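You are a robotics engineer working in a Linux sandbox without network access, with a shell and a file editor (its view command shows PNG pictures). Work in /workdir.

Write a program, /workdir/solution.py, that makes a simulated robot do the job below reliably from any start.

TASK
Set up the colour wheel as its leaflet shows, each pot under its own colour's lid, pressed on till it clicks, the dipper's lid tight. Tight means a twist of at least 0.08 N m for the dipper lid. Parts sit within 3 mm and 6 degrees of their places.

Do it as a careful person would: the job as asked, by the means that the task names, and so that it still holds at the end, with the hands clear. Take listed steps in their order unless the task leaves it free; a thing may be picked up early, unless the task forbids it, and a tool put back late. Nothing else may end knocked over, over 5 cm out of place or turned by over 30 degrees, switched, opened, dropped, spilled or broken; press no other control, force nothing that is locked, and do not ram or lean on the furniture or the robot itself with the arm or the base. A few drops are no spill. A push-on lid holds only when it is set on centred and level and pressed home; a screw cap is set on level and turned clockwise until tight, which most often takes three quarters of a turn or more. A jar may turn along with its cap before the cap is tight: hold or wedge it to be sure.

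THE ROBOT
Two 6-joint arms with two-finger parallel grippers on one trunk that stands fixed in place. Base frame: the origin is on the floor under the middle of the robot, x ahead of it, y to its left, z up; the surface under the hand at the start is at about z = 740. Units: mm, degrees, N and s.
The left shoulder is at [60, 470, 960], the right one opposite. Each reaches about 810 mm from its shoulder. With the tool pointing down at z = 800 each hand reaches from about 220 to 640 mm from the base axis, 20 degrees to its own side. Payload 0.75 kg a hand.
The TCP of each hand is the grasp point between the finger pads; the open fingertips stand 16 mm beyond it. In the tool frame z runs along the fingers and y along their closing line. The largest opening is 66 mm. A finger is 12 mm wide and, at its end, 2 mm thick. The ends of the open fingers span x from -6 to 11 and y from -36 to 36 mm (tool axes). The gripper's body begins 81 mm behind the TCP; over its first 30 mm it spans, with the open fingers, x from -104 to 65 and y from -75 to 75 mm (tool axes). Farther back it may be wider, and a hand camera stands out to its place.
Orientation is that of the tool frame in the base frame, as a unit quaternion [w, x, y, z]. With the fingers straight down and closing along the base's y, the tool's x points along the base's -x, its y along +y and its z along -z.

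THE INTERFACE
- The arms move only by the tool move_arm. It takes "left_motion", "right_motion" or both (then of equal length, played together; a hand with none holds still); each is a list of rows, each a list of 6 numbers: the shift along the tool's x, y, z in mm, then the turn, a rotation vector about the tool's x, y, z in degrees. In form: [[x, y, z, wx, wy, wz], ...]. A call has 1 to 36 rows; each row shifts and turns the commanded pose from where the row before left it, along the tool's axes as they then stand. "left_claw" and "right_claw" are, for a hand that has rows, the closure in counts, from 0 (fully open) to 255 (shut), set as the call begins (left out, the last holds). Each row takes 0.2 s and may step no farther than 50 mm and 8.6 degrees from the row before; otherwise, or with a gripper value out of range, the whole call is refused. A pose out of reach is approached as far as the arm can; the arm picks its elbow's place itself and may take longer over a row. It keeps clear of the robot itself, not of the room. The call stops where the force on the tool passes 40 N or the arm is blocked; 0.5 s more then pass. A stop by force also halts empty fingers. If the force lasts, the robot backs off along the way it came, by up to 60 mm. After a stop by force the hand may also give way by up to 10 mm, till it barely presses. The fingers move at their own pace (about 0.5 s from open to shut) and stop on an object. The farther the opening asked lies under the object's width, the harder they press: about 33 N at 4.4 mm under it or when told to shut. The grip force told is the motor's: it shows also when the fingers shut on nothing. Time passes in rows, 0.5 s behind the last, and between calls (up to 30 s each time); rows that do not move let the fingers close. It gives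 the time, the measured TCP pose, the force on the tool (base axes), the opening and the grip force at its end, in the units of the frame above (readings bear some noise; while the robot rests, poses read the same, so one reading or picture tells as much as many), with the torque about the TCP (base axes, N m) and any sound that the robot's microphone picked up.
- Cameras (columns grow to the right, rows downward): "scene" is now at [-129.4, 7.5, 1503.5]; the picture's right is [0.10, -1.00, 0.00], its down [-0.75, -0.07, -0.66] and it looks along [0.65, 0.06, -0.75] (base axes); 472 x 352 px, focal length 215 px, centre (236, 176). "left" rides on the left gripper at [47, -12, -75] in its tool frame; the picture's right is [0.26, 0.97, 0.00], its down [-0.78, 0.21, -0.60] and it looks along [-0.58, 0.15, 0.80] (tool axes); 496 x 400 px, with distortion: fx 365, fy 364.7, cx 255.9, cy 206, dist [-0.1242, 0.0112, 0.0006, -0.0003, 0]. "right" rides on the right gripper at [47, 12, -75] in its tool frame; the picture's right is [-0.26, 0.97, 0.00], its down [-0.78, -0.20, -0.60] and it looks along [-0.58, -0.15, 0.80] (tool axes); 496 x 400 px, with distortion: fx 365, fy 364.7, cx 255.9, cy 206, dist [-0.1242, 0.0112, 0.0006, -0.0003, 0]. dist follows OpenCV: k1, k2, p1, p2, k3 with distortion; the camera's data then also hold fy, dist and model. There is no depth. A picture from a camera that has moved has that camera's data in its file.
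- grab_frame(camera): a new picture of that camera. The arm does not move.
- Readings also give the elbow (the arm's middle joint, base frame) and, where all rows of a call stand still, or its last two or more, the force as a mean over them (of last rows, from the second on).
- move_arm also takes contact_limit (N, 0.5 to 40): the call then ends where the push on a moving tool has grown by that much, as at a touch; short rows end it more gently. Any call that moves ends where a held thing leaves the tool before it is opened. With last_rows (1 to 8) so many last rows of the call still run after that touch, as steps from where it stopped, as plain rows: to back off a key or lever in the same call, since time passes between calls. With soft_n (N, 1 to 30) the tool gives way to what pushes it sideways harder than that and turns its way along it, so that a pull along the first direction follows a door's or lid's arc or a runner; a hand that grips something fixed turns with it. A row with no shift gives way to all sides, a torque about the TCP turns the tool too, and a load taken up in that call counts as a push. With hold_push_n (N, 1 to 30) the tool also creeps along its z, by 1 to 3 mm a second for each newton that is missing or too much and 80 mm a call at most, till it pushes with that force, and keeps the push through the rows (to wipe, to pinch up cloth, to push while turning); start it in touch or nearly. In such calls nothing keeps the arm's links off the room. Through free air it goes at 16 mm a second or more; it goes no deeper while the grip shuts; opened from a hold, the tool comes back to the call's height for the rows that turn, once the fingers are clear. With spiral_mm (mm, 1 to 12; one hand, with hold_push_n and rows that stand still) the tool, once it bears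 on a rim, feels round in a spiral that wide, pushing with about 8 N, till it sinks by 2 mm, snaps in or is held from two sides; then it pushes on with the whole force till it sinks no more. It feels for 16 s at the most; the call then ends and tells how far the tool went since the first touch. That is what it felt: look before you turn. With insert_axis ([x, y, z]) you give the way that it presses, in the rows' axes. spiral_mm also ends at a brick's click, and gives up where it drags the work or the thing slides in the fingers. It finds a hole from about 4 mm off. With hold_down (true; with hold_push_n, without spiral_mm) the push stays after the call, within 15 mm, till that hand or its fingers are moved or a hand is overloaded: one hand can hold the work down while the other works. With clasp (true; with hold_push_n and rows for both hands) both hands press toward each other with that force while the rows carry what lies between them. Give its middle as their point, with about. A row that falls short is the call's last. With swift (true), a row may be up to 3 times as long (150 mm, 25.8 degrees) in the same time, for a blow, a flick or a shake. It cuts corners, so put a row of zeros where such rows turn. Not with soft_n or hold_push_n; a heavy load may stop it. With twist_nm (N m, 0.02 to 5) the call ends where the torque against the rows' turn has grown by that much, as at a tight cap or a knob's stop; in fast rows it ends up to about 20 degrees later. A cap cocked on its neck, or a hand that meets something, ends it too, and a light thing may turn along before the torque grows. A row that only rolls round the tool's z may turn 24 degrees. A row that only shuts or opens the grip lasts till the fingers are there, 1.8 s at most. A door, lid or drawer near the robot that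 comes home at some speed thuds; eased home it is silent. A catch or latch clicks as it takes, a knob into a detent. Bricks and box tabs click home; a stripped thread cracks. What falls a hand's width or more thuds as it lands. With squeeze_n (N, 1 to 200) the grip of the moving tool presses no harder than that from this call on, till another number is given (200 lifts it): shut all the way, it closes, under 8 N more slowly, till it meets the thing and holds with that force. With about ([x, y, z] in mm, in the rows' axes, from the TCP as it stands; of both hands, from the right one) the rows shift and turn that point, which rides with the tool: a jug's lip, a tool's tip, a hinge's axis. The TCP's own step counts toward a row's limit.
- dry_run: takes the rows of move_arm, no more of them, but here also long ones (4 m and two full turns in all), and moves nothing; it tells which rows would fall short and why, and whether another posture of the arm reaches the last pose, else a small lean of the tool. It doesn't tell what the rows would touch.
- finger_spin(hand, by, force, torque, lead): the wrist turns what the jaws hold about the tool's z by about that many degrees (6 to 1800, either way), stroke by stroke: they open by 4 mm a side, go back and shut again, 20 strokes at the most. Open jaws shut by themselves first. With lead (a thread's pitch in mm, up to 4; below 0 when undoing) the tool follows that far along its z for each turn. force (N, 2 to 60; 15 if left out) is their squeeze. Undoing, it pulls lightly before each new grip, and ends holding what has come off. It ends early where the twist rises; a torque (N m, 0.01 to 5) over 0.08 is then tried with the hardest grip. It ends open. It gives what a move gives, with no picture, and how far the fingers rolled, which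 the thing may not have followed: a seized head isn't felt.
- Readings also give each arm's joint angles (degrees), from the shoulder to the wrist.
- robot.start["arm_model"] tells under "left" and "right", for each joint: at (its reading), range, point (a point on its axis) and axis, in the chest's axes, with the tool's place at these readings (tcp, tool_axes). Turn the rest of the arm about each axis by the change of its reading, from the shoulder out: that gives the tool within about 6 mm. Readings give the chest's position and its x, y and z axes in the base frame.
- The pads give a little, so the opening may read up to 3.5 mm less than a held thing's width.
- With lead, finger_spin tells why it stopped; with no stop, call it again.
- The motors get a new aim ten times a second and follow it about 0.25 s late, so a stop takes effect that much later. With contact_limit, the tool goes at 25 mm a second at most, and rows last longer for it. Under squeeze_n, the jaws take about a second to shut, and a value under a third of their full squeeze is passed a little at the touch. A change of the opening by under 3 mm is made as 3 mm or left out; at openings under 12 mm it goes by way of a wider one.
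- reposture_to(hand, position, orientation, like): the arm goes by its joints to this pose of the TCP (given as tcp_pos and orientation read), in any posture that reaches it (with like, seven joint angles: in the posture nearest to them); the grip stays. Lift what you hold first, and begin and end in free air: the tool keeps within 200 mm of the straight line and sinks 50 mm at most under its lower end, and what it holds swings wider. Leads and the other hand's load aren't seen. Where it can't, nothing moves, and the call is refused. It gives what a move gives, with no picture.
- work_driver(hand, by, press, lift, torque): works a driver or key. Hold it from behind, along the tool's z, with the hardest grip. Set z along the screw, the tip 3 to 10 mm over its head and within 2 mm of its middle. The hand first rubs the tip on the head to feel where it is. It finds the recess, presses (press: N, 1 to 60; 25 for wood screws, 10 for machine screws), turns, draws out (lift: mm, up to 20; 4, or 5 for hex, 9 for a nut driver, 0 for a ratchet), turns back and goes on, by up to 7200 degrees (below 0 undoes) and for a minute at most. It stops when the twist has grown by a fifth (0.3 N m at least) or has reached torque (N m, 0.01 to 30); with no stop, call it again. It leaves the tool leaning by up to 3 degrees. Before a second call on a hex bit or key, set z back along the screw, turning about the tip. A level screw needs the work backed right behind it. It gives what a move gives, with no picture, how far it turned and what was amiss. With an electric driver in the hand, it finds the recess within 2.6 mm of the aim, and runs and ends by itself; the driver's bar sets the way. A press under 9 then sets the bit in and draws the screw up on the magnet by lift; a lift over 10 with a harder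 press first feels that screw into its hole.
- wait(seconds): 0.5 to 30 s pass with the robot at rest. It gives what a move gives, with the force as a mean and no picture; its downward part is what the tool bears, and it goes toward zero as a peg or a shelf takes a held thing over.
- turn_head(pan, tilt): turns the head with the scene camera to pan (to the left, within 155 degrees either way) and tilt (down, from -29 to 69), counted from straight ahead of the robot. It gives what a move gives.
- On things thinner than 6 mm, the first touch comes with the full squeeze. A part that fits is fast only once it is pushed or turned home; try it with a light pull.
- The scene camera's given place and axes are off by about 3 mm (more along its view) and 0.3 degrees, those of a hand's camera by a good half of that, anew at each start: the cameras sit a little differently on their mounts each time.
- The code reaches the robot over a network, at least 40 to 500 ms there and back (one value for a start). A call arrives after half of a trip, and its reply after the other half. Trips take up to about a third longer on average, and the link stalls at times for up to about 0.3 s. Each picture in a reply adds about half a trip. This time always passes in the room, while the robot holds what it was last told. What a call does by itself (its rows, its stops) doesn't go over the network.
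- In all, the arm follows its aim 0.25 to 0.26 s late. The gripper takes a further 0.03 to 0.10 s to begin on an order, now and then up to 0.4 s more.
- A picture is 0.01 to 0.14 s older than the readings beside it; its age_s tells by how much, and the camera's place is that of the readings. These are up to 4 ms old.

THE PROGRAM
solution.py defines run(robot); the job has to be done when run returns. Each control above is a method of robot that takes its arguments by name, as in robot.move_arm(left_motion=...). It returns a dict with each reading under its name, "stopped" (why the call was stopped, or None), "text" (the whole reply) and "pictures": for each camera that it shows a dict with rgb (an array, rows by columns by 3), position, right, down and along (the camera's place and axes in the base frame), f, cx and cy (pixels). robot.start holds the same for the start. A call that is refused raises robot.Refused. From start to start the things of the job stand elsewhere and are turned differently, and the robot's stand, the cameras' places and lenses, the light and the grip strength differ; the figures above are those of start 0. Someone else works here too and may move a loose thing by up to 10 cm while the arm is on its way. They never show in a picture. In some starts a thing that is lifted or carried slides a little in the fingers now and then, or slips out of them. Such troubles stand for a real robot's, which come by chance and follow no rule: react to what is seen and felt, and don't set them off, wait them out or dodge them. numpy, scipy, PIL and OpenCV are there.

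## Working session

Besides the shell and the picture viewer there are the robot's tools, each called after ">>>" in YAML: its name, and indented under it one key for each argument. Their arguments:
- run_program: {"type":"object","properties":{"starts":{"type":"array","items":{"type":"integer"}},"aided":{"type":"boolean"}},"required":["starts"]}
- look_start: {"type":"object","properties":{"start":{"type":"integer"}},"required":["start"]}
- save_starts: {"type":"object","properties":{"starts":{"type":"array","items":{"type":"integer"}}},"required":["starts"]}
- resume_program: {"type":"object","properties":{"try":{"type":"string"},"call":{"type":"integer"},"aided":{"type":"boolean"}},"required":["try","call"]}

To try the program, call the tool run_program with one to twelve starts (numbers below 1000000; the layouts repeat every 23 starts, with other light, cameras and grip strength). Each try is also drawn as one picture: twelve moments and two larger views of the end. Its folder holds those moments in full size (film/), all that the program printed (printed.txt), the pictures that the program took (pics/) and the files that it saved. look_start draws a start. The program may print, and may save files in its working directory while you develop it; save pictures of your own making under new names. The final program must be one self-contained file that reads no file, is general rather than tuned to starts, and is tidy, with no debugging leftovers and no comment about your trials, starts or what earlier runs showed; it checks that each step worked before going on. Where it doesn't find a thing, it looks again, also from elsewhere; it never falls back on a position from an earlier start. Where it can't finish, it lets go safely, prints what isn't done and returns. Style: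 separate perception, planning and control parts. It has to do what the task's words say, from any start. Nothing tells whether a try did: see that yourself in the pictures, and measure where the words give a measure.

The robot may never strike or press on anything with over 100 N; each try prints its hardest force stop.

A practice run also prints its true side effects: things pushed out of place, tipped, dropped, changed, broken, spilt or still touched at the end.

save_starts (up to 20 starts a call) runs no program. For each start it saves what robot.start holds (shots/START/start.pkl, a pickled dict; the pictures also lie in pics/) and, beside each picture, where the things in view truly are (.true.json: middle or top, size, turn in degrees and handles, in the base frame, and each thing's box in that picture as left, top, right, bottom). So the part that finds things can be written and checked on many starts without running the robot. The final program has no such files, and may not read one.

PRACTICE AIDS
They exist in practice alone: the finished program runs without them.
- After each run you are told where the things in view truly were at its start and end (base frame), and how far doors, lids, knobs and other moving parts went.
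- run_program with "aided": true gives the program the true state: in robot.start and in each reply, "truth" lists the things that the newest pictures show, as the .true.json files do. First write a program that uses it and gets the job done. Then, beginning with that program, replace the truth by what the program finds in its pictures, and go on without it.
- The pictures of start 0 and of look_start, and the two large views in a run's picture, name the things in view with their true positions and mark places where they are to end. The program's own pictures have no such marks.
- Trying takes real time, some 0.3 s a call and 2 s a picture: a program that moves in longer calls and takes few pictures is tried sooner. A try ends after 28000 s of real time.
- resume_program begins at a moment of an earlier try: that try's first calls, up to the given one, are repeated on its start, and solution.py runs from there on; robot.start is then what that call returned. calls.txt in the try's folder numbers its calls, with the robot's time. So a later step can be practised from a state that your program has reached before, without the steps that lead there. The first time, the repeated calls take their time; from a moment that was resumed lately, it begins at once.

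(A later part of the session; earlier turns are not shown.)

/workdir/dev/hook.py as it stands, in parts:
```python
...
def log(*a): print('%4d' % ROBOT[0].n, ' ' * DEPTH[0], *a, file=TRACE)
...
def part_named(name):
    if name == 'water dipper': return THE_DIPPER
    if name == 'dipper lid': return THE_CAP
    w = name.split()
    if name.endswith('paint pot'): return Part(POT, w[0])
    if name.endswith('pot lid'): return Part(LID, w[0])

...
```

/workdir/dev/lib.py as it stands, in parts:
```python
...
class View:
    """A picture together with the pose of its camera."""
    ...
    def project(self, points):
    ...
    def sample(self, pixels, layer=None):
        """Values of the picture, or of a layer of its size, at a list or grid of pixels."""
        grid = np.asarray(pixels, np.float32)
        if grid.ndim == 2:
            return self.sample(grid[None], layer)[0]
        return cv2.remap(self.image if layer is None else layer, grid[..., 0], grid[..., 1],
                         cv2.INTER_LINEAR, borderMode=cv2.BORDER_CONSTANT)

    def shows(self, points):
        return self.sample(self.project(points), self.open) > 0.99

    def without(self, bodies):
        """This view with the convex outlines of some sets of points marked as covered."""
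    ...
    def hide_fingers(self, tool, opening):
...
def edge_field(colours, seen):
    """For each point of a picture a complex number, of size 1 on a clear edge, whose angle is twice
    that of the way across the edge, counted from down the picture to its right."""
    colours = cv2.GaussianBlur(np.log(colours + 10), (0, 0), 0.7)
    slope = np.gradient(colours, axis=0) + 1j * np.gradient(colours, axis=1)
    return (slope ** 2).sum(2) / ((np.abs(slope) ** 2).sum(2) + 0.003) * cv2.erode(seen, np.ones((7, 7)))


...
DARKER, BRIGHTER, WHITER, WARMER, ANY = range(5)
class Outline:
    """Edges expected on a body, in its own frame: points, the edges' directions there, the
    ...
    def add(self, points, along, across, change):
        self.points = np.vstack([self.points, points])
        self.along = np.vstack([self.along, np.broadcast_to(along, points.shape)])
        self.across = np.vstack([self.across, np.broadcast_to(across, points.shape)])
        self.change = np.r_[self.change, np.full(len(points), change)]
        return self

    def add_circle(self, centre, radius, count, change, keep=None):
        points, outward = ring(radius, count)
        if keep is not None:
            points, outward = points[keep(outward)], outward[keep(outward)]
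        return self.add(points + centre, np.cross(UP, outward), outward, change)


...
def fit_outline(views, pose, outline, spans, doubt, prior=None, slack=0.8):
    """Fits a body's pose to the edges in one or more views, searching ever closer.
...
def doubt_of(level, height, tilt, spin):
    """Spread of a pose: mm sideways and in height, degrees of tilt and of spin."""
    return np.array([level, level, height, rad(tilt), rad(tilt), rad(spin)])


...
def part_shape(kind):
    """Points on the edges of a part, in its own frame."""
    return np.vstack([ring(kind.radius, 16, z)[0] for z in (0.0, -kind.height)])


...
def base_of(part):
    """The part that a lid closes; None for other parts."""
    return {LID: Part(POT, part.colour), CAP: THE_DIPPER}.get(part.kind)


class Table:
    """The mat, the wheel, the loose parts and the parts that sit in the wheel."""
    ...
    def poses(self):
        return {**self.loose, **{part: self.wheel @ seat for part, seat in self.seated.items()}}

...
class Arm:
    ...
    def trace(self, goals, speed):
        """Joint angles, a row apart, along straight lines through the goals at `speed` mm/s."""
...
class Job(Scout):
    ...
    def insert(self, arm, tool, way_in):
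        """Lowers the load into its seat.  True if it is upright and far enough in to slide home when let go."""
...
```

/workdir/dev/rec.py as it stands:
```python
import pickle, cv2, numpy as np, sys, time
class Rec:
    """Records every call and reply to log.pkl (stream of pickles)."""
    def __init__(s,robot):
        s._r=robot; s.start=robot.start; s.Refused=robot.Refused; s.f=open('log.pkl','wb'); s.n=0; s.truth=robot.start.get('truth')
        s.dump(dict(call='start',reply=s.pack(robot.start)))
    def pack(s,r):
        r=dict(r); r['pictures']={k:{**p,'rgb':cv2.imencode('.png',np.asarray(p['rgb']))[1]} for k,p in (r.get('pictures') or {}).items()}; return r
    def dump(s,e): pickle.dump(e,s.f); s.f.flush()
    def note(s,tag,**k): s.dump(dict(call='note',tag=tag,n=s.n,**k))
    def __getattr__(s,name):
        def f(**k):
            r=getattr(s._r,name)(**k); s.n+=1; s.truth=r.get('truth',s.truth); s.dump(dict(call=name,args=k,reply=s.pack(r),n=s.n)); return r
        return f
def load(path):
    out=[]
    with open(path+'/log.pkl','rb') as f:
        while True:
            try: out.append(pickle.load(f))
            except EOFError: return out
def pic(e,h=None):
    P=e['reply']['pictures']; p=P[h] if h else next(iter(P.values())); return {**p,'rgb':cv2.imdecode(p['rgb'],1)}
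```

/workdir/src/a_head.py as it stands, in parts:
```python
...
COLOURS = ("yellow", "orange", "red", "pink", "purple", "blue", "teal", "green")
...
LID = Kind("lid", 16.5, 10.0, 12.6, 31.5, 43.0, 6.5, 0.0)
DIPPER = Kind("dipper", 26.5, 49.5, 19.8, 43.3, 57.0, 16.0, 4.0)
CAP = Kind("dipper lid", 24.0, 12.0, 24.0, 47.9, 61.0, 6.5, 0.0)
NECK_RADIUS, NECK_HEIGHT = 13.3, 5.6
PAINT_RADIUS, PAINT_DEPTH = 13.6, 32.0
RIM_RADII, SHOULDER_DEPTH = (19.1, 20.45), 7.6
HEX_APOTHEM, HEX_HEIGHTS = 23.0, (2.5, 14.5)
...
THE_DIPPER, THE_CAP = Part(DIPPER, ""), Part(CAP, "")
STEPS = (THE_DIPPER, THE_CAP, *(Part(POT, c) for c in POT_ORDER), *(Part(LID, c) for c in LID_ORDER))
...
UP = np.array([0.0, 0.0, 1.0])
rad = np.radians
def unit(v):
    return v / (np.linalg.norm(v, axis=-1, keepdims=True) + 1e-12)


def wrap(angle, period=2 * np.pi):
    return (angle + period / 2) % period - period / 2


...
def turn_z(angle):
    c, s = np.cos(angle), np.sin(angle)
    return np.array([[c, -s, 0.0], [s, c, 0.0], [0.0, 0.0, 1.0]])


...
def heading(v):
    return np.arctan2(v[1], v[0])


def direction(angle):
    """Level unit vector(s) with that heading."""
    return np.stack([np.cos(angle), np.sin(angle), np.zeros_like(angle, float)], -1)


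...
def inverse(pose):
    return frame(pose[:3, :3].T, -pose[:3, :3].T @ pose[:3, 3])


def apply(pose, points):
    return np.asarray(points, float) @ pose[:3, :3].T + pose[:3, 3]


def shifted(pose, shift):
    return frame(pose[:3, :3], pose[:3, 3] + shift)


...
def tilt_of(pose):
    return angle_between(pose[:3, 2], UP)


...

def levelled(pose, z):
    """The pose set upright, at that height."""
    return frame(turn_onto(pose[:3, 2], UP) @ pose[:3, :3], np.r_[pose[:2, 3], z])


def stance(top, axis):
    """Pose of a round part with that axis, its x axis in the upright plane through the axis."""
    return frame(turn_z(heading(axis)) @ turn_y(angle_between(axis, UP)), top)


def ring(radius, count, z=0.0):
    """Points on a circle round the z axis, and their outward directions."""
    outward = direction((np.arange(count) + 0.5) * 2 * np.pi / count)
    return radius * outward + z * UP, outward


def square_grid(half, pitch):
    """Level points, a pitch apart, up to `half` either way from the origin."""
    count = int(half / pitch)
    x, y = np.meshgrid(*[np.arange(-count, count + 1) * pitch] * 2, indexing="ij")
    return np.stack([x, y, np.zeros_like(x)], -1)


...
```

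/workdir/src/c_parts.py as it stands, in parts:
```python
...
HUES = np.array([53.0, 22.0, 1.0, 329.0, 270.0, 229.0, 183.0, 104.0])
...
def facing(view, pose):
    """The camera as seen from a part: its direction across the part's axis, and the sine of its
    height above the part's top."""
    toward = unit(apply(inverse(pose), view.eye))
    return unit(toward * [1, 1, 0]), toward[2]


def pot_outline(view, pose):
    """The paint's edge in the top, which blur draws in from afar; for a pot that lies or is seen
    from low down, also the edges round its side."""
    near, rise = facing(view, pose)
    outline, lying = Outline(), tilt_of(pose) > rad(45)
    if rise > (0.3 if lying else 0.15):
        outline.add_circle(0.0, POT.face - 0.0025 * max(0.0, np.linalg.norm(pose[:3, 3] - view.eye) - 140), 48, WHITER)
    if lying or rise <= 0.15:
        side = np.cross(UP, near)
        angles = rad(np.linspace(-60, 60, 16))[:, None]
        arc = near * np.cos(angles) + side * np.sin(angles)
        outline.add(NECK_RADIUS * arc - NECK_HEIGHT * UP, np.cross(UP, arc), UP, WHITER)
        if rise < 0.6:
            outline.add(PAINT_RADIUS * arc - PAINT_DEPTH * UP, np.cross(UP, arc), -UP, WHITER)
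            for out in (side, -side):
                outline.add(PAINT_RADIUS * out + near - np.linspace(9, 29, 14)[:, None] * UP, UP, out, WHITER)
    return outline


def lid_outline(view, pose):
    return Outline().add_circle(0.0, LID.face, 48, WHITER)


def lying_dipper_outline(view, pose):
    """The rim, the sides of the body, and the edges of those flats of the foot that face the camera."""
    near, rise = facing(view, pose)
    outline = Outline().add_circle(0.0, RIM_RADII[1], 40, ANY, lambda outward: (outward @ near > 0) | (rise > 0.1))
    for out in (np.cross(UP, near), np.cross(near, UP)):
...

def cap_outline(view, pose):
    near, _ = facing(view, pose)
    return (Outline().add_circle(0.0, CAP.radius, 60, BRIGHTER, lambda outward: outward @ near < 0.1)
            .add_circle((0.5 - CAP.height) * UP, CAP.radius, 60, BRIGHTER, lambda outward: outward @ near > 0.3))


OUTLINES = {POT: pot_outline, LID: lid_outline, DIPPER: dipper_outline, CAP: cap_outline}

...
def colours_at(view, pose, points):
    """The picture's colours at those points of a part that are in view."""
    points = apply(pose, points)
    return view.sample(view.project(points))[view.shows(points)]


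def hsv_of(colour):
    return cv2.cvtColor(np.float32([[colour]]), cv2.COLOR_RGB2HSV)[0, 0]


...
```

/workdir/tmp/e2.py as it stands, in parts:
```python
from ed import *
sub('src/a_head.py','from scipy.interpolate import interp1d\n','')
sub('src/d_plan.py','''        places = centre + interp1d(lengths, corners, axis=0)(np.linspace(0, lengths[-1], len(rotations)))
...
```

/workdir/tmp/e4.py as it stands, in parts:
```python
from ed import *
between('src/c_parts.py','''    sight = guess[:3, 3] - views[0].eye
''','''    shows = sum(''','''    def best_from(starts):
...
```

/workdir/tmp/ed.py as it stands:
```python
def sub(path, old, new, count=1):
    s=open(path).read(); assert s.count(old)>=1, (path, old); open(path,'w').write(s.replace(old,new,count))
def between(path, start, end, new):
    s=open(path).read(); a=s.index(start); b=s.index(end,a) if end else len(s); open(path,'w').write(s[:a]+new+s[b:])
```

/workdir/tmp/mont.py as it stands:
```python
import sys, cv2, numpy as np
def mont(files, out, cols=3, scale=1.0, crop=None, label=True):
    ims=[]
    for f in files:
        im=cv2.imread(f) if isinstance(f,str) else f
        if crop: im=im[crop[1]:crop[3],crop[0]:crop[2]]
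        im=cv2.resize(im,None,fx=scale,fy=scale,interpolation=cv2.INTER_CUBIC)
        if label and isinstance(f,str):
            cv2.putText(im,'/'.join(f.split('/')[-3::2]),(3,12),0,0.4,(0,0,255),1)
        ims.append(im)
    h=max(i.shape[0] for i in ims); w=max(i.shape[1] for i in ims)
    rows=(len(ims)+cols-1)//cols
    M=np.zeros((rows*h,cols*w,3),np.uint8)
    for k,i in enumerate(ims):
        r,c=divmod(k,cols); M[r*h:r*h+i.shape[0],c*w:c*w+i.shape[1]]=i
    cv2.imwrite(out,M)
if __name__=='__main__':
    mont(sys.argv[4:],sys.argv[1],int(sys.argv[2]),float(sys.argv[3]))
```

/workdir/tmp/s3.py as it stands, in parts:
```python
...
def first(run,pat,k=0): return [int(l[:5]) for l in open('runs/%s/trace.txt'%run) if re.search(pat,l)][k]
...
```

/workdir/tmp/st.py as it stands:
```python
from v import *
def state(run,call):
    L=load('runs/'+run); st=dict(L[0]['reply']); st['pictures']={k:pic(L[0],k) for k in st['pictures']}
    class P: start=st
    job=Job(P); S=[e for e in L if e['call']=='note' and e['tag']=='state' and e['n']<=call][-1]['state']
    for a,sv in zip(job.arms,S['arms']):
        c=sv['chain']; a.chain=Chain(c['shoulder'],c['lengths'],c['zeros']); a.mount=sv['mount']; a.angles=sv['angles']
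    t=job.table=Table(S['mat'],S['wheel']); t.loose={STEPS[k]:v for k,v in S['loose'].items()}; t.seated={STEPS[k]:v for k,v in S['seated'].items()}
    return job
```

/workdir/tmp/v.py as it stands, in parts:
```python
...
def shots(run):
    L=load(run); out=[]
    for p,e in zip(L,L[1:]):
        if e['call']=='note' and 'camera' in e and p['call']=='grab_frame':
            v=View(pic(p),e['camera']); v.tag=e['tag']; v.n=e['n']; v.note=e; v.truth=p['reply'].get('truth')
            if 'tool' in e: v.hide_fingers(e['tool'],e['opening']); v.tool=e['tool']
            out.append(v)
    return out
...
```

View /workdir/tmp/a.png

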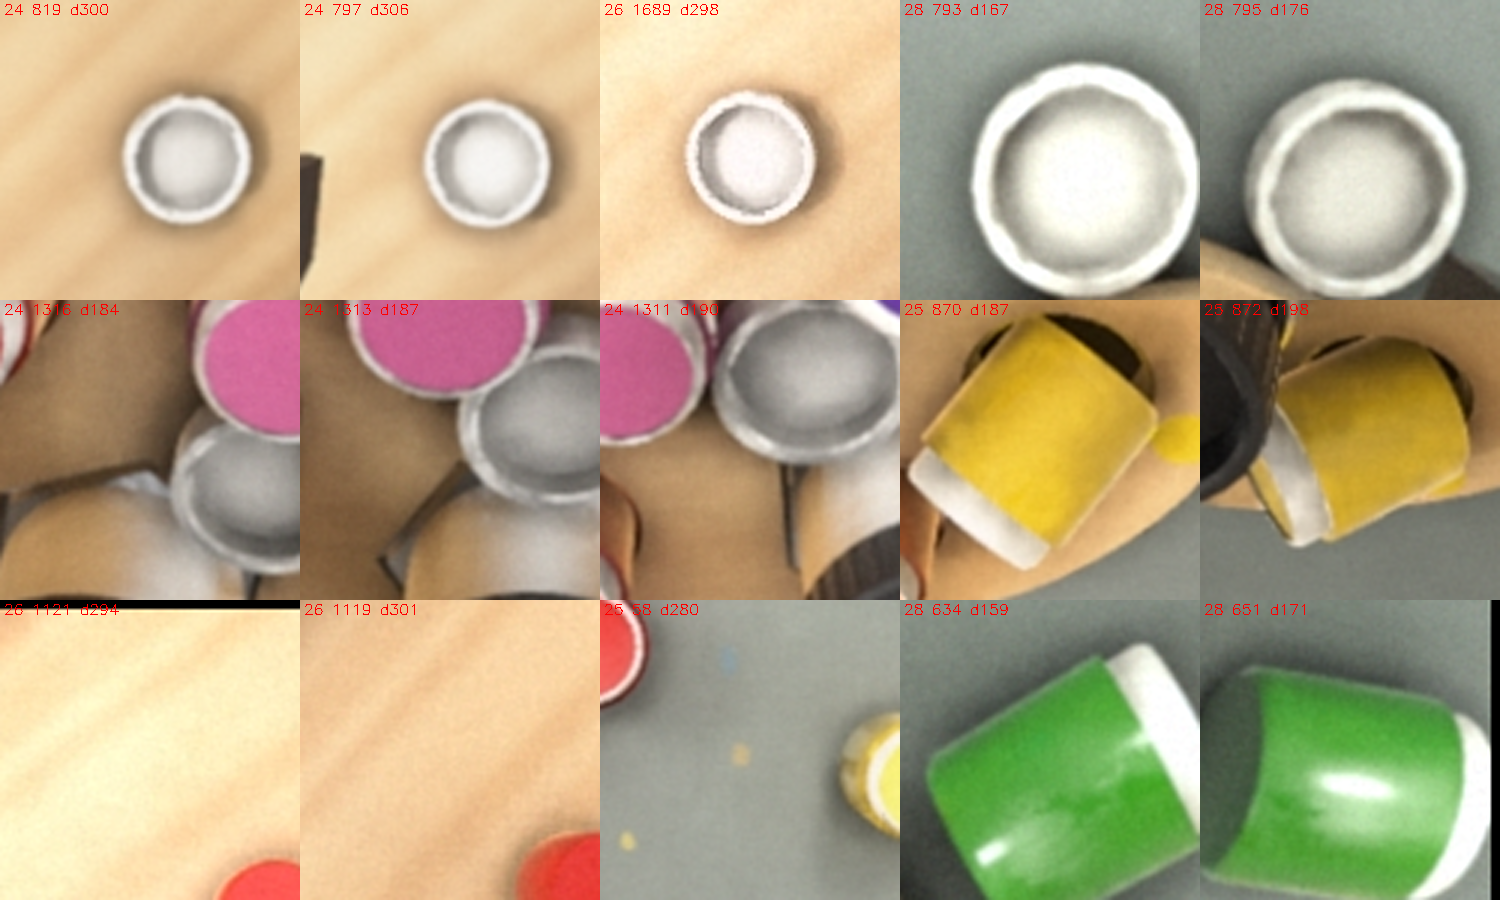

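```bash
cd /workdir; cp -r src src_bak_034; cat > tmp/e5.py <<'E'
from ed import *
sub('src/a_head.py','''NECK_RADIUS, NECK_HEIGHT = 13.3, 5.6
''','''NECK_RADIUS, NECK_HEIGHT = 13.3, 5.6
HOLLOW_RADIUS = 13.6
''')
sub('src/a_head.py','''def levelled(pose, z):''','''def overturned(pose):
    return tilt_of(pose) > rad(135)


def middle_of(kind, pose):
    return apply(pose, -kind.height / 2 * UP)


def levelled(pose, z):''')
sub('src/c_parts.py','''def pot_outline(view, pose):
    """The paint's edge in the top, which blur draws in from afar; for a pot that lies or is seen
    from low down, also the edges round its side."""
''','''def silhouette(view, pose, radius, top, bottom, change):
    """The edges of a cylinder about a part's axis that stand against what lies behind it."""
    eye, outline = apply(inverse(pose), view.eye), Outline()
    points, outward = ring(radius, 60)
    for height, way in ((top, 1), (bottom, -1)):
        keep = (outward @ eye > radius) != (way * (eye[2] - height) > 0)
        outline.add(points[keep] + height * UP, np.cross(UP, outward[keep]), outward[keep] + way * UP, change)
    if np.hypot(*eye[:2]) > abs(eye[2]):
        for out in direction(heading(eye) + np.array([1, -1]) * np.arccos(radius / np.hypot(*eye[:2]))):
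            outline.add(radius * out + np.arange(bottom + 2, top - 1, 2.0)[:, None] * UP, UP, out, change)
    return outline


def pot_outline(view, pose):
    """The paint's edge in the top, which blur draws in from afar; for a pot that lies or is seen
    from low down, also the edges round its side."""
    if overturned(pose):
        return silhouette(view, pose, PAINT_RADIUS, -NECK_HEIGHT, -PAINT_DEPTH, ANY)
''')
sub('src/c_parts.py','''def lid_outline(view, pose):
    return Outline().add_circle(0.0, LID.face, 48, WHITER)
''','''def lid_outline(view, pose):
    """The edge of the coloured top; for a lid that is tipped far, also those of its white body."""
    _, rise = facing(view, pose)
    outline = Outline() if tilt_of(pose) < rad(45) else silhouette(view, pose, LID.radius, 0.0, -LID.height, ANY)
    if rise < -0.3:
        outline.add_circle(-LID.height * UP, HOLLOW_RADIUS, 48, BRIGHTER)
    return outline.add_circle(0.0, LID.face, 48, WHITER) if rise > 0.15 else outline
''')
between('src/c_parts.py','def cap_outline(view, pose):','OUTLINES =','''def cap_outline(view, pose):
    return silhouette(view, pose, CAP.radius, 0.0, 0.5 - CAP.height, BRIGHTER)


''')
E
python3 tmp/e5.py; cat > src/c_tumbled.py <<'E'


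# ======================================================================================
# Perception: a part that may rest in any way
# ======================================================================================

AXES = np.vstack([UP, -UP, *(np.sin(tilt) * ring(1.0, round(24 * np.sin(tilt)))[0] + np.cos(tilt) * UP
                             for tilt in rad(np.arange(15, 166, 15)))])


def edge_support(view, edges, outline, pose, shifts):
    """How well a view's edges run along a posed outline, summed over it, for each of some shifts in pixels."""
    pixels, ahead = (view.project(apply(pose, outline.points + step * outline.along)) for step in (0.0, 0.1))
    across = (unit(ahead - pixels) @ [1, -1j]) ** 2
    weights = np.c_[across.real, across.imag].ravel().astype(np.float32)
    return view.sample(np.float32(pixels) + np.float32(shifts)[:, None], edges).reshape(len(shifts), -1) @ weights


def likely_poses(views, kind, middles, axes, offsets):
    """For each of some middles and axes of a part, the pose at one of the offsets that the edges in the
    views support best; the likeliest first."""
    fields = [cv2.GaussianBlur(np.dstack([field.real, field.imag]).astype(np.float32), (0, 0), 1.5)
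              for field in (edge_field(view.image, view.open) for view in views)]
    found = []
    for middle in middles:
        shifts = [view.project(middle + offsets) - view.project(middle) for view in views]
        for axis in axes:
            pose = stance(middle + kind.height / 2 * axis, axis)
            outlines = [OUTLINES[kind](view, pose) for view in views]
            support = sum(edge_support(view, edges, outline, pose, shift)
                          for view, edges, outline, shift in zip(views, fields, outlines, shifts) if len(outline.points))
            found.append((np.max(support) / (sum(len(outline.points) for outline in outlines) + 20),
                          shifted(pose, offsets[np.argmax(support)])))
    return [pose for _, pose in sorted(found, key=lambda one: -one[0])]


def skin(kind):
    """Patches on a pot or a lid: their points, their normals and whether they are coloured."""
    def end(radius, height, way, coloured):
        return ring(radius, 12, height)[0], np.tile(way * UP, (12, 1)), coloured

    if kind is LID:
        return (end(4, 0, 1, True), end(9, 0, 1, True), end(14.5, 0, 1, False), (*ring(LID.radius, 24, -5.0), False),
                end(4, -LID.height, -1, False), end(9, -LID.height, -1, False), end(15, -LID.height, -1, False))
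    return (end(4, 0, 1, True), end(8, 0, 1, True), (*ring(NECK_RADIUS, 36, -3.0), False),
            (*ring(PAINT_RADIUS, 24, -10.0), True), (*ring(PAINT_RADIUS, 24, -19.0), True), end(9, -PAINT_DEPTH, -1, True))


def colour_share(views, part, pose):
    """The share of a pot's or lid's surface that shows its colour, or white, where it should."""
    right = []
    for view in views:
        eye = apply(inverse(pose), view.eye)
        for points, normals, coloured in skin(part.kind):
            facing_us = (unit(eye - points) * normals).sum(1) > 0.25
            for colour in colours_at(view, pose, points[facing_us]) if facing_us.any() else ():
                hue, saturation, value = hsv_of(colour)
                own = saturation > 0.25 and abs(wrap(hue - HUES[COLOURS.index(part.colour)], 360)) < 25
                right.append(own if coloured else saturation < 0.3 and value > 80)
    return np.sum(right) / (len(right) + 1)


def hollowness(view, pose):
    """How much the shade changes from the middle of the dipper lid's end that faces a camera to its far wall."""
    near, rise = facing(view, pose)
    far = np.array([turn_z(angle) @ -near for angle in rad(np.arange(-50, 51, 10))])
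    shades = [colours_at(view, pose, radius * far - (rise < 0) * CAP.height * UP) for radius in (8.0, 13.0, 18.0, 19.5)]
    return np.ptp([np.log(np.median(shade) + 5) for shade in shades]) if min(map(len, shades)) > 3 and abs(rise) > 0.3 else np.nan


def find_pose(views, part, middle):
    """The pose of a part whose middle is within about 20 mm of a point and which may be turned any way;
    None if the views agree on none."""
    def merit(fit):
        return fit.matched * fit.share * (colour_share(views, part, fit.pose) ** 2 if part.colour else 1.0)

    kind = part.kind
    offsets = np.vstack([square_grid(21, 3.0).reshape(-1, 3) + rise * UP for rise in range(-18, 25, 3)])
    guesses = likely_poses(views, kind, [middle], AXES[AXES[:, 2] > (-0.1 if kind is DIPPER else -2)], offsets)
    fits = [fit_outline(views, guess, OUTLINES[kind], (8, 5, 3, 2), doubt_of(4, 4, 10, 10), slack=1.2) for guess in guesses[:16]]
    return max(fits, key=merit)
E
dev/build.sh hook.py; cat > tmp/fset.py <<'E'
from st import *
import re,glob,pickle
# builds the test set: look_round triples after drops or failed inspections, with the truth
cases=[]
for f in sorted(glob.glob('runs/03[234]*/trace.txt')+glob.glob('runs/02[59]*/trace.txt')):
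    run=f[5:-10]; txt=open(f).read()
    if 'triangulate' not in txt and 'lying' not in txt: continue
    V=shots('runs/'+run); seen=[]
    L=load('runs/'+run); S=[e for e in L if e['call']=='note' and e['tag']=='state']; del L
    for l in txt.split('\n'):
        m=re.match(r'\s*(\d+)\s+< triangulate (.*?) \[(.*?)\]<([\d.]+)@(-?\d+) = (?:\[(.*?)\]<([\d.]+))?',l)
        if not m: continue
        n=int(m[1]); k=[i for i,p in enumerate(STEPS) if str(p)==m[2]][0]; part=STEPS[k]
        views=[v for v in V if n-14<v.n<=n and v.tag=='look_round'][-3:]
        T=[e for v in views for e in v.truth or [] if part_named(e['name'])==part]
        if T: c,tilt=np.array(T[0]['centre'],float),T[0]['tilt']
        elif m[6]: c,tilt=np.array(m[6].split(),float)-part.kind.height/2*UP,-1
        else: continue
        if sum(v.shows(c[None])[0] for v in views)<2 or any(k==k2 and np.linalg.norm(c-c2)<4 for k2,c2 in seen): continue
        seen.append((k,c)); s=[e for e in S if e['n']<=n][-1]['state']
        for v in views: v.image=v.image.astype(np.uint8); v.open=v.open.astype(np.uint8); v.note=None; v.truth=None
        cases.append(dict(run=run,n=n,k=k,c=c,tilt=tilt,views=[copy.copy(v) for v in views],state=s,old=m[6] and (m[6],m[7])))
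pickle.dump(cases,open('tmp/fset.pkl','wb')); print(len(cases))
E
python3 tmp/fset.py; cat > tmp/ftest.py <<'E'
from v import *
import pickle,time
C=pickle.load(open('tmp/fset.pkl','rb')); rng=np.random.default_rng(0)
def prep(c):
    s=c['state']; t=Table(s['mat'],s['wheel']); t.loose={STEPS[k]:v for k,v in s['loose'].items()}; t.seated={STEPS[k]:v for k,v in s['seated'].items()}
    part=STEPS[c['k']]; views=[]
    for v in c['views']:
        v=copy.copy(v); v.image=v.image.astype(np.float32); v.open=v.open.astype(np.float32); views.append(v)
    return t,part,views
if __name__=='__main__':
  for i,c in enumerate(C):
    if len(sys.argv)>1 and i%2!=int(sys.argv[1]): continue
    t,part,views=prep(c); t0=time.time()
    views=[v.without([apply(p,part_shape(o.kind)) for o,p in t.poses().items() if o not in (part,base_of(part))]) for v in views]
    f=find_pose(views,part,c['c']+rng.uniform(-10,10,3))
    e=np.linalg.norm(middle_of(part.kind,f.pose)-c['c']); tl=np.degrees(tilt_of(f.pose)); bad=e>7 or (c['tilt']>=0 and abs(tl-c['tilt'])>7)
    print(i,c['run'][1:3]+c['run'][9:],c['n'],part,'T%d'%c['tilt'],'e%.0f t%.0f m%d s%.2f'%(e,tl,f.matched,f.share),'c%.2f'%colour_share(views,part,f.pose) if part.colour else np.round([hollowness(v,f.pose) for v in views],2) if part is THE_CAP else '','%.0fs'%(time.time()-t0),'BAD'*int(bad))
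E
(python3 tmp/ftest.py 0 > tmp/f0.txt &  python3 tmp/ftest.py 1 > tmp/f1.txt; wait); sort -n tmp/f0.txt tmp/f1.txt
```

```text
bash: 11007 Killed                     python3 tmp/fset.py
Traceback (most recent call last):
Traceback (most recent call last):
  File "/workdir/tmp/ftest.py", line 3, in <module>
    C=pickle.load(open('tmp/fset.pkl','rb')); rng=np.random.default_rng(0)
                  ~~~~^^^^^^^^^^^^^^^^^^^^^
  File "/workdir/tmp/ftest.py", line 3, in <module>
    C=pickle.load(open('tmp/fset.pkl','rb')); rng=np.random.default_rng(0)
                  ~~~~^^^^^^^^^^^^^^^^^^^^^
FileNotFoundError: [Errno 2] No such file or directory: 'tmp/fset.pkl'
FileNotFoundError: [Errno 2] No such file or directory: 'tmp/fset.pkl'
```

```bash
cd /workdir; ls src; cat > tmp/fset.py <<'E'
from v import *
import re,glob,pickle
cases=[]
for f in sorted(glob.glob('runs/03[234]*/trace.txt')+glob.glob('runs/02[59]*/trace.txt')):
    run=f[5:-10]; txt=open(f).read()
    if 'triangulate' not in txt: continue
    L=load('runs/'+run); S=[e for e in L if e['call']=='note' and e['tag']=='state']; seen=[]
    R=[(p,e) for p,e in zip(L,L[1:]) if e['call']=='note' and e['tag']=='look_round' and p['call']=='grab_frame']
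    for l in txt.split('\n'):
        m=re.match(r'\s*(\d+)\s+< triangulate (.*?) \[(.*?)\]<([\d.]+)@(-?\d+) = (?:\[(.*?)\]<([\d.]+))?',l)
        if not m: continue
        n=int(m[1]); k=[i for i,p in enumerate(STEPS) if str(p)==m[2]][0]; part=STEPS[k]
        P=[(p,e) for p,e in R if n-14<e['n']<=n][-3:]
        T=[t for p,e in P for t in p['reply'].get('truth') or [] if part_named(t['name'])==part]
        if T: c,tilt=np.array(T[0]['centre'],float),T[0]['tilt']
        elif m[6]: c,tilt=np.array(m[6].split(),float)-part.kind.height/2*UP,-1
        else: continue
        if any(k==k2 and np.linalg.norm(c-c2)<4 for k2,c2 in seen): continue
        ok=0
        for p,e in P:
            v=View(pic(p),e['camera']); v.hide_fingers(e['tool'],e['opening']); ok+=v.shows(c[None])[0]
        if ok<2: continue
        seen.append((k,c))
        cases.append(dict(run=run,n=n,k=k,c=c,tilt=tilt,shots=P,state=[e for e in S if e['n']<=n][-1]['state']))
    del L,R
pickle.dump(cases,open('tmp/fset.pkl','wb')); print(len(cases))
E
python3 tmp/fset.py; python3 - <<'E'
import sys; sys.path.insert(0,'/workdir/tmp')
from ed import *
between('/workdir/tmp/ftest.py',"    for v in c['views']:","    return t,part,views","    for p,e in c['shots']:\n        v=View(pic(p),e['camera']); v.hide_fingers(e['tool'],e['opening']); views.append(v)\n")
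E
export OMP_NUM_THREADS=1; (python3 tmp/ftest.py 0 > tmp/f0.txt &  python3 tmp/ftest.py 1 > tmp/f1.txt; wait); sort -n tmp/f0.txt tmp/f1.txt
```

```text
a_head.py
b_view.py
c_parts.py
c_tumbled.py
d_plan.py
e_arm.py
f_job.py
g_work.py
67
0 2514 278 red pot T9 e3 t9 m133 s0.99 c0.99 3s 
1 2514 343 orange pot T9 e3 t8 m144 s1.00 c0.99 3s 
2 2516 254 pink pot T8 e9 t7 m135 s0.94 c0.80 3s BAD
3 253 419 green pot T19 e2 t18 m109 s0.89 c0.71 3s 
4 259 667 teal lid T8 e1 t8 m98 s0.99 c0.99 4s 
5 297 380 orange pot T7 e3 t7 m144 s1.00 c0.99 3s 
6 297 428 orange pot T17 e4 t17 m144 s1.00 c0.99 3s 
7 3223 376 yellow pot T90 e7 t80 m87 s0.63 c0.92 3s BAD
8 3224 233 pink pot T0 e1 t1 m144 s1.00 c0.86 3s 
9 3224 418 green pot T90 e2 t90 m110 s0.75 c0.99 3s 
10 3224 756 pink lid T0 e2 t1 m96 s1.00 c0.99 5s 
11 3225 453 red pot T0 e5 t1 m93 s0.96 c0.99 3s 
12 3225 508 orange pot T0 e3 t0 m144 s1.00 c0.99 3s 
13 3225 735 green pot T0 e4 t1 m115 s0.99 c0.95 3s 
14 3226 1433 red lid T133 e2 t130 m244 s0.72 c0.99 5s 
15 3226 1778 orange lid T0 e2 t3 m96 s1.00 c0.99 5s 
16 3226 1828 yellow lid T33 e2 t31 m109 s0.93 c0.99 4s 
17 3228 174 dipper T0 e8 t1 m217 s0.80  2s BAD
18 3228 317 pink pot T90 e6 t93 m145 s0.84 c0.97 3s 
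19 3228 614 blue pot T0 e7 t2 m84 s1.00 c0.99 3s BAD
20 3228 1005 red lid T180 e8 t176 m187 s0.89 c0.99 4s BAD
21 3228 1367 yellow lid T0 e8 t2 m96 s1.00 c0.99 4s BAD
22 3234 275 pink pot T0 e6 t0 m135 s0.94 c0.88 3s 
24 3234 1377 yellow lid T0 e10 t5 m109 s0.98 c0.99 5s BAD
26 3332 501 green pot T-1 e5 t163 m137 s0.76 c0.89 3s 
28 3339 282 red pot T-1 e0 t1 m144 s1.00 c0.99 3s 
30 3340 149 dipper T-1 e6 t19 m213 s0.79  3s 
32 3340 426 red pot T-1 e4 t13 m131 s0.91 c0.99 4s 
34 3342 322 pink pot T-1 e4 t15 m137 s0.95 c0.87 4s 
36 3357 244 pink pot T-1 e0 t0 m144 s1.00 c0.99 3s 
38 3423 201 dipper lid T-1 e0 t2 m149 s0.83 [0.93 1.   1.75] 3s 
40 3423 515 dipper lid T-1 e0 t178 m169 s0.94 [1.41 1.11 1.09] 4s 
42 3423 1548 blue lid T21 e2 t23 m84 s0.99 c0.98 6s 
44 3424 164 dipper T0 e2 t0 m189 s0.70  3s 
46 3424 525 orange pot T16 e3 t16 m128 s0.89 c0.99 3s 
48 3424 1066 purple lid T0 e2 t1 m121 s0.99 c0.99 5s 
50 3425 117 dipper T0 e3 t3 m183 s0.68  3s 
52 3425 189 dipper lid T-1 e0 t1 m164 s0.91 [1.35 0.93 0.95] 3s 
54 3425 874 yellow pot T55 e4 t55 m85 s0.70 c0.93 3s 
56 3426 120 dipper T20 e1 t18 m207 s0.77  3s 
58 3426 306 dipper lid T-1 e1 t8 m138 s0.73 [1.11 0.98 1.35] 3s 
60 3426 637 dipper lid T-1 e6 t45 m105 s0.58 [0.34 1.84 0.58] 3s 
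62 3426 2124 orange lid T180 e1 t176 m247 s0.85 c0.99 4s 
64 3428 797 blue lid T180 e6 t176 m241 s0.92 c0.99 4s 
66 3434 140 dipper T38 e13 t42 m151 s0.56  3s BADTraceback (most recent call last):
  File "/workdir/tmp/ftest.py", line 15, in <module>
    f=find_pose(views,part,c['c']+rng.uniform(-10,10,3))
  File "/workdir/dev/lib.py", line 1117, in find_pose
    fits = [fit_outline(views, guess, OUTLINES[kind], (8, 5, 3, 2), doubt_of(4, 4, 10, 10), slack=1.2) for guess in guesses[:16]]
            ~~~~~~~~~~~^^^^^^^^^^^^^^^^^^^^^^^^^^^^^^^^^^^^^^^^^^^^^^^^^^^^^^^^^^^^^^^^^^^^^^^^^^^^^^^
  File "/workdir/dev/lib.py", line 487, in fit_outline
    pixels, normals, visible, found = find_edges(view, pose, shape, span)
                                      ~~~~~~~~~~^^^^^^^^^^^^^^^^^^^^^^^^^
  File "/workdir/dev/lib.py", line 445, in find_edges
    clear = view.sample(probes, view.open) > 0.99
            ~~~~~~~~~~~^^^^^^^^^^^^^^^^^^^
  File "/workdir/dev/lib.py", line 325, in sample
    return cv2.remap(self.image if layer is None else layer, grid[..., 0], grid[..., 1],
           ~~~~~~~~~^^^^^^^^^^^^^^^^^^^^^^^^^^^^^^^^^^^^^^^^^^^^^^^^^^^^^^^^^^^^^^^^^^^^
                     cv2.INTER_LINEAR, borderMode=cv2.BORDER_CONSTANT)
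                     ^^^^^^^^^^^^^^^^^^^^^^^^^^^^^^^^^^^^^^^^^^^^^^^^^
cv2.error: OpenCV(4.12.0) /io/opencv/modules/imgproc/src/imgwarp.cpp:1703: error: (-215:Assertion failed) !_map1.empty() in function 'remap'
```

```bash
cd /workdir && wc -l src/*.py dev/*.py && cat src/a_head.py
```

```text
   263 src/a_head.py
   384 src/b_view.py
   390 src/c_parts.py
    81 src/c_tumbled.py
   435 src/d_plan.py
   199 src/e_arm.py
   226 src/f_job.py
   331 src/g_work.py
    26 dev/cam.py
   128 dev/common.py
    66 dev/fit0.py
   105 dev/hook.py
    53 dev/kin.py
  2309 dev/lib.py
    22 dev/rec.py
    27 dev/resume.py
     9 dev/x_c1.py
    47 dev/x_c2.py
    63 dev/x_c3.py
    38 dev/x_c4.py
    84 dev/x_cal.py
     7 dev/x_d1.py
    34 dev/x_data.py
    33 dev/x_dims.py
    27 dev/x_drop.py
    31 dev/x_id.py
     7 dev/x_o1.py
    15 dev/x_r1.py
    22 dev/x_r2.py
    37 dev/x_r3.py
    13 dev/x_w1.py
  5512 total
"""Sets up the colour wheel: dipper, dipper lid, eight paint pots and their lids.

Perception finds the wheel and the parts with the cameras and calibrates both arms on the
wheel.  Planning chooses arms, grasps and resting places.  Control moves the soft arms by
their joints.  The job at the end strings these together and checks every step.

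Lengths are in mm and angles in radians, unless a name or a comment says degrees.
Poses are 4x4 matrices in the base frame.
"""
import copy
from collections import namedtuple
from contextlib import suppress
from functools import lru_cache

import cv2
import numpy as np
from scipy.ndimage import gaussian_filter1d, maximum_filter1d
from scipy.optimize import least_squares, linear_sum_assignment
from scipy.spatial.transform import Rotation

# ======================================================================================
# The set, its leaflet and the robot's hand
# ======================================================================================

# The leaflet's view from above: colours clockwise from the well with the yellow dot.
COLOURS = ("yellow", "orange", "red", "pink", "purple", "blue", "teal", "green")
DOTTED = ("yellow", "red", "blue")
POT_ORDER = ("pink", "red", "orange", "yellow", "green", "teal", "blue", "purple")
LID_ORDER = ("green", "teal", "blue", "purple", "pink", "red", "orange", "yellow")

TABLE_Z = 740.0
MAT_Z = 752.0
MAT_HALF = np.array([160.0, 400.0])
WHEEL_Z = 769.0
WHEEL_RADIUS = 102.2
WELL_RING = 68.0
WELL_RADIUS = 16.5
WELL_DEPTH = 12.0
SOCKET_APOTHEM = 24.7
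DOT_RING = 93.5
DOT_RADIUS = 6.0

# A kind of part: its greatest radius, its height, the radius of its top face, its width in the
# grip, the jaws' opening round it, and where it is pinched (below its top, behind the fingertips).
Kind = namedtuple("Kind", "name radius height face width opening depth inset")
POT = Kind("pot", 15.0, 34.0, 11.7, 28.5, 40.0, 10.5, 4.0)
LID = Kind("lid", 16.5, 10.0, 12.6, 31.5, 43.0, 6.5, 0.0)
DIPPER = Kind("dipper", 26.5, 49.5, 19.8, 43.3, 57.0, 16.0, 4.0)
CAP = Kind("dipper lid", 24.0, 12.0, 24.0, 47.9, 61.0, 6.5, 0.0)
NECK_RADIUS, NECK_HEIGHT = 13.3, 5.6
HOLLOW_RADIUS = 13.6
PAINT_RADIUS, PAINT_DEPTH = 13.6, 32.0
RIM_RADII, SHOULDER_DEPTH = (19.1, 20.45), 7.6
HEX_APOTHEM, HEX_HEIGHTS = 23.0, (2.5, 14.5)


class Part(namedtuple("Part", "kind colour")):
    """A part of the set.  Its pose is that of the middle of its top, with z along its axis."""

    def __str__(self):
        return f"{self.colour} {self.kind.name}".strip()


THE_DIPPER, THE_CAP = Part(DIPPER, ""), Part(CAP, "")
STEPS = (THE_DIPPER, THE_CAP, *(Part(POT, c) for c in POT_ORDER), *(Part(LID, c) for c in LID_ORDER))

# How far a lid's top stands above what it closes: laid on, and home.
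LID_LAID, LID_HOME = 5.4, 3.7
CAP_LAID, CAP_HOME = 8.7, 4.5

HANDS = ("left", "right")
STAND_FRONT, STAND_TOP = 182.0, 832.0
FULL_OPENING = 66.0
# Outline of a finger as (x, distance out from its pad, z) in the tool frame.
FINGER_TIP = np.array([[-1.7, 0.07, 16.55], [8.2, 0.07, 16.55]])
FINGER_BACK = np.array([[-2.22, 0.07, 15.0], [-20.23, 5.1, -35.0]])
FINGER_FRONT = np.array([[8.22, 3.03, 15.0], [13.3, 13.72, -10.0]])
TIP = np.array([3.2, 0.0, 16.5])


# ======================================================================================
# Geometry
# ======================================================================================

UP = np.array([0.0, 0.0, 1.0])
rad = np.radians


def unit(v):
    return v / (np.linalg.norm(v, axis=-1, keepdims=True) + 1e-12)


def wrap(angle, period=2 * np.pi):
    return (angle + period / 2) % period - period / 2


def turn(vector):
    """Rotation matrix of a rotation vector."""
    return cv2.Rodrigues(np.asarray(vector, float).reshape(3))[0]


def turn_of(matrix):
    """Rotation vector of a rotation matrix."""
    return Rotation.from_matrix(matrix).as_rotvec()


def turn_y(angle):
    c, s = np.cos(angle), np.sin(angle)
    return np.array([[c, 0.0, s], [0.0, 1.0, 0.0], [-s, 0.0, c]])


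def turn_z(angle):
    c, s = np.cos(angle), np.sin(angle)
    return np.array([[c, -s, 0.0], [s, c, 0.0], [0.0, 0.0, 1.0]])


def turn_onto(a, b):
    """The least rotation that takes direction a to direction b."""
    return turn(unit(np.cross(a, b)) * angle_between(a, b))


def angle_between(a, b):
    return np.arctan2(np.linalg.norm(np.cross(a, b)), np.dot(a, b))


def nearest_rotation(matrix):
    u, _, vt = np.linalg.svd(matrix)
    return u @ vt


def heading(v):
    return np.arctan2(v[1], v[0])


def direction(angle):
    """Level unit vector(s) with that heading."""
    return np.stack([np.cos(angle), np.sin(angle), np.zeros_like(angle, float)], -1)


def frame(rotation, position):
    pose = np.eye(4)
    pose[:3, :3] = rotation
    pose[:3, 3] = position
    return pose


def inverse(pose):
    return frame(pose[:3, :3].T, -pose[:3, :3].T @ pose[:3, 3])


def apply(pose, points):
    return np.asarray(points, float) @ pose[:3, :3].T + pose[:3, 3]


def shifted(pose, shift):
    return frame(pose[:3, :3], pose[:3, 3] + shift)


def nudged(pose, step):
    """The pose shifted by step[:3] and turned about its origin by step[3:] (base axes)."""
    return frame(turn(step[3:]) @ pose[:3, :3], pose[:3, 3] + step[:3])


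def step_between(a, b):
    """The step that nudges pose a to pose b."""
    return np.r_[b[:3, 3] - a[:3, 3], turn_of(b[:3, :3] @ a[:3, :3].T)]


def attitude(yaw, pitch):
    """Tool rotation with the fingers leaning from straight down towards the heading yaw."""
    return turn_z(yaw) @ turn_y(np.pi - pitch)


def backed(tool, distance):
    """The tool's pose drawn back along its fingers and a little upwards."""
    return shifted(tool, distance * unit(0.4 * UP - tool[:3, 2]))


def tilt_of(pose):
    return angle_between(pose[:3, 2], UP)


def lies(pose):
    return tilt_of(pose) > rad(60)


def overturned(pose):
    return tilt_of(pose) > rad(135)


def middle_of(kind, pose):
    return apply(pose, -kind.height / 2 * UP)


def levelled(pose, z):
    """The pose set upright, at that height."""
    return frame(turn_onto(pose[:3, 2], UP) @ pose[:3, :3], np.r_[pose[:2, 3], z])


def stance(top, axis):
    """Pose of a round part with that axis, its x axis in the upright plane through the axis."""
    return frame(turn_z(heading(axis)) @ turn_y(angle_between(axis, UP)), top)


def ring(radius, count, z=0.0):
    """Points on a circle round the z axis, and their outward directions."""
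    outward = direction((np.arange(count) + 0.5) * 2 * np.pi / count)
    return radius * outward + z * UP, outward


def square_grid(half, pitch):
    """Level points, a pitch apart, up to `half` either way from the origin."""
    count = int(half / pitch)
    x, y = np.meshgrid(*[np.arange(-count, count + 1) * pitch] * 2, indexing="ij")
    return np.stack([x, y, np.zeros_like(x)], -1)


class Chain:
    """Kinematics of an arm.  Its angles are: heading, lean of the upper arm, bend of the
    elbow, roll of the forearm, bend of the wrist and roll of the tool."""

    def __init__(self, shoulder, lengths, zeros=np.zeros(6)):
        self.shoulder = np.asarray(shoulder, float)
        self.lengths = np.asarray(lengths, float)
        self.zeros = zeros

    def links(self, angles):
        """The joints' axes, a point on each of them, and the tool's pose."""
        q = angles + self.zeros
        base = turn_z(q[0])
        forearm = base @ turn_y(q[1] + q[2])
        rolled = forearm @ turn_z(q[3])
        tool = rolled @ turn_y(q[4]) @ turn_z(q[5])
        elbow = self.shoulder + self.lengths[0] * (base @ turn_y(q[1]))[:, 2]
        wrist = elbow + self.lengths[1] * forearm[:, 2]
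        axes = np.array([UP, base[:, 1], base[:, 1], forearm[:, 2], rolled[:, 1], tool[:, 2]])
        points = np.array([self.shoulder, self.shoulder, elbow, wrist, wrist, wrist])
        return axes, points, frame(tool, wrist + self.lengths[2] * tool[:, 2])

    def pose(self, angles):
        return self.links(angles)[2]

    def jacobian(self, angles):
        axes, points, tool = self.links(angles)
        return np.vstack([np.cross(axes, tool[:3, 3] - points).T, axes.T])

    def solve(self, pose):
        """Angles for a pose, elbow up; the elbow comes out straight where it is too far."""
        upper, fore, hand = self.lengths
        reach = pose[:3, 3] - hand * pose[:3, 2] - self.shoulder
        azimuth = heading(reach)
        cosine = (reach @ reach - upper ** 2 - fore ** 2) / (2 * upper * fore)
        bend = np.arccos(min(1.0, max(-1.0, cosine)))
        lean = (np.arctan2(np.hypot(reach[0], reach[1]), reach[2])
                - np.arctan2(fore * np.sin(bend), upper + fore * np.cos(bend)))
        rest = (turn_z(azimuth) @ turn_y(lean + bend)).T @ pose[:3, :3]
        wrist = (np.arctan2(rest[1, 2], rest[0, 2]), np.arccos(min(1.0, rest[2, 2])),
                 np.arctan2(rest[2, 1], -rest[2, 0]))
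        return np.array([azimuth, lean, bend, *wrist]) - self.zeros

    def corrected(self, errors):
        """This chain with errors in its zeros (6), its shoulder's place (3) and lengths (3)."""
        return Chain(self.shoulder + errors[6:9], self.lengths + errors[9:12], errors[:6])
```

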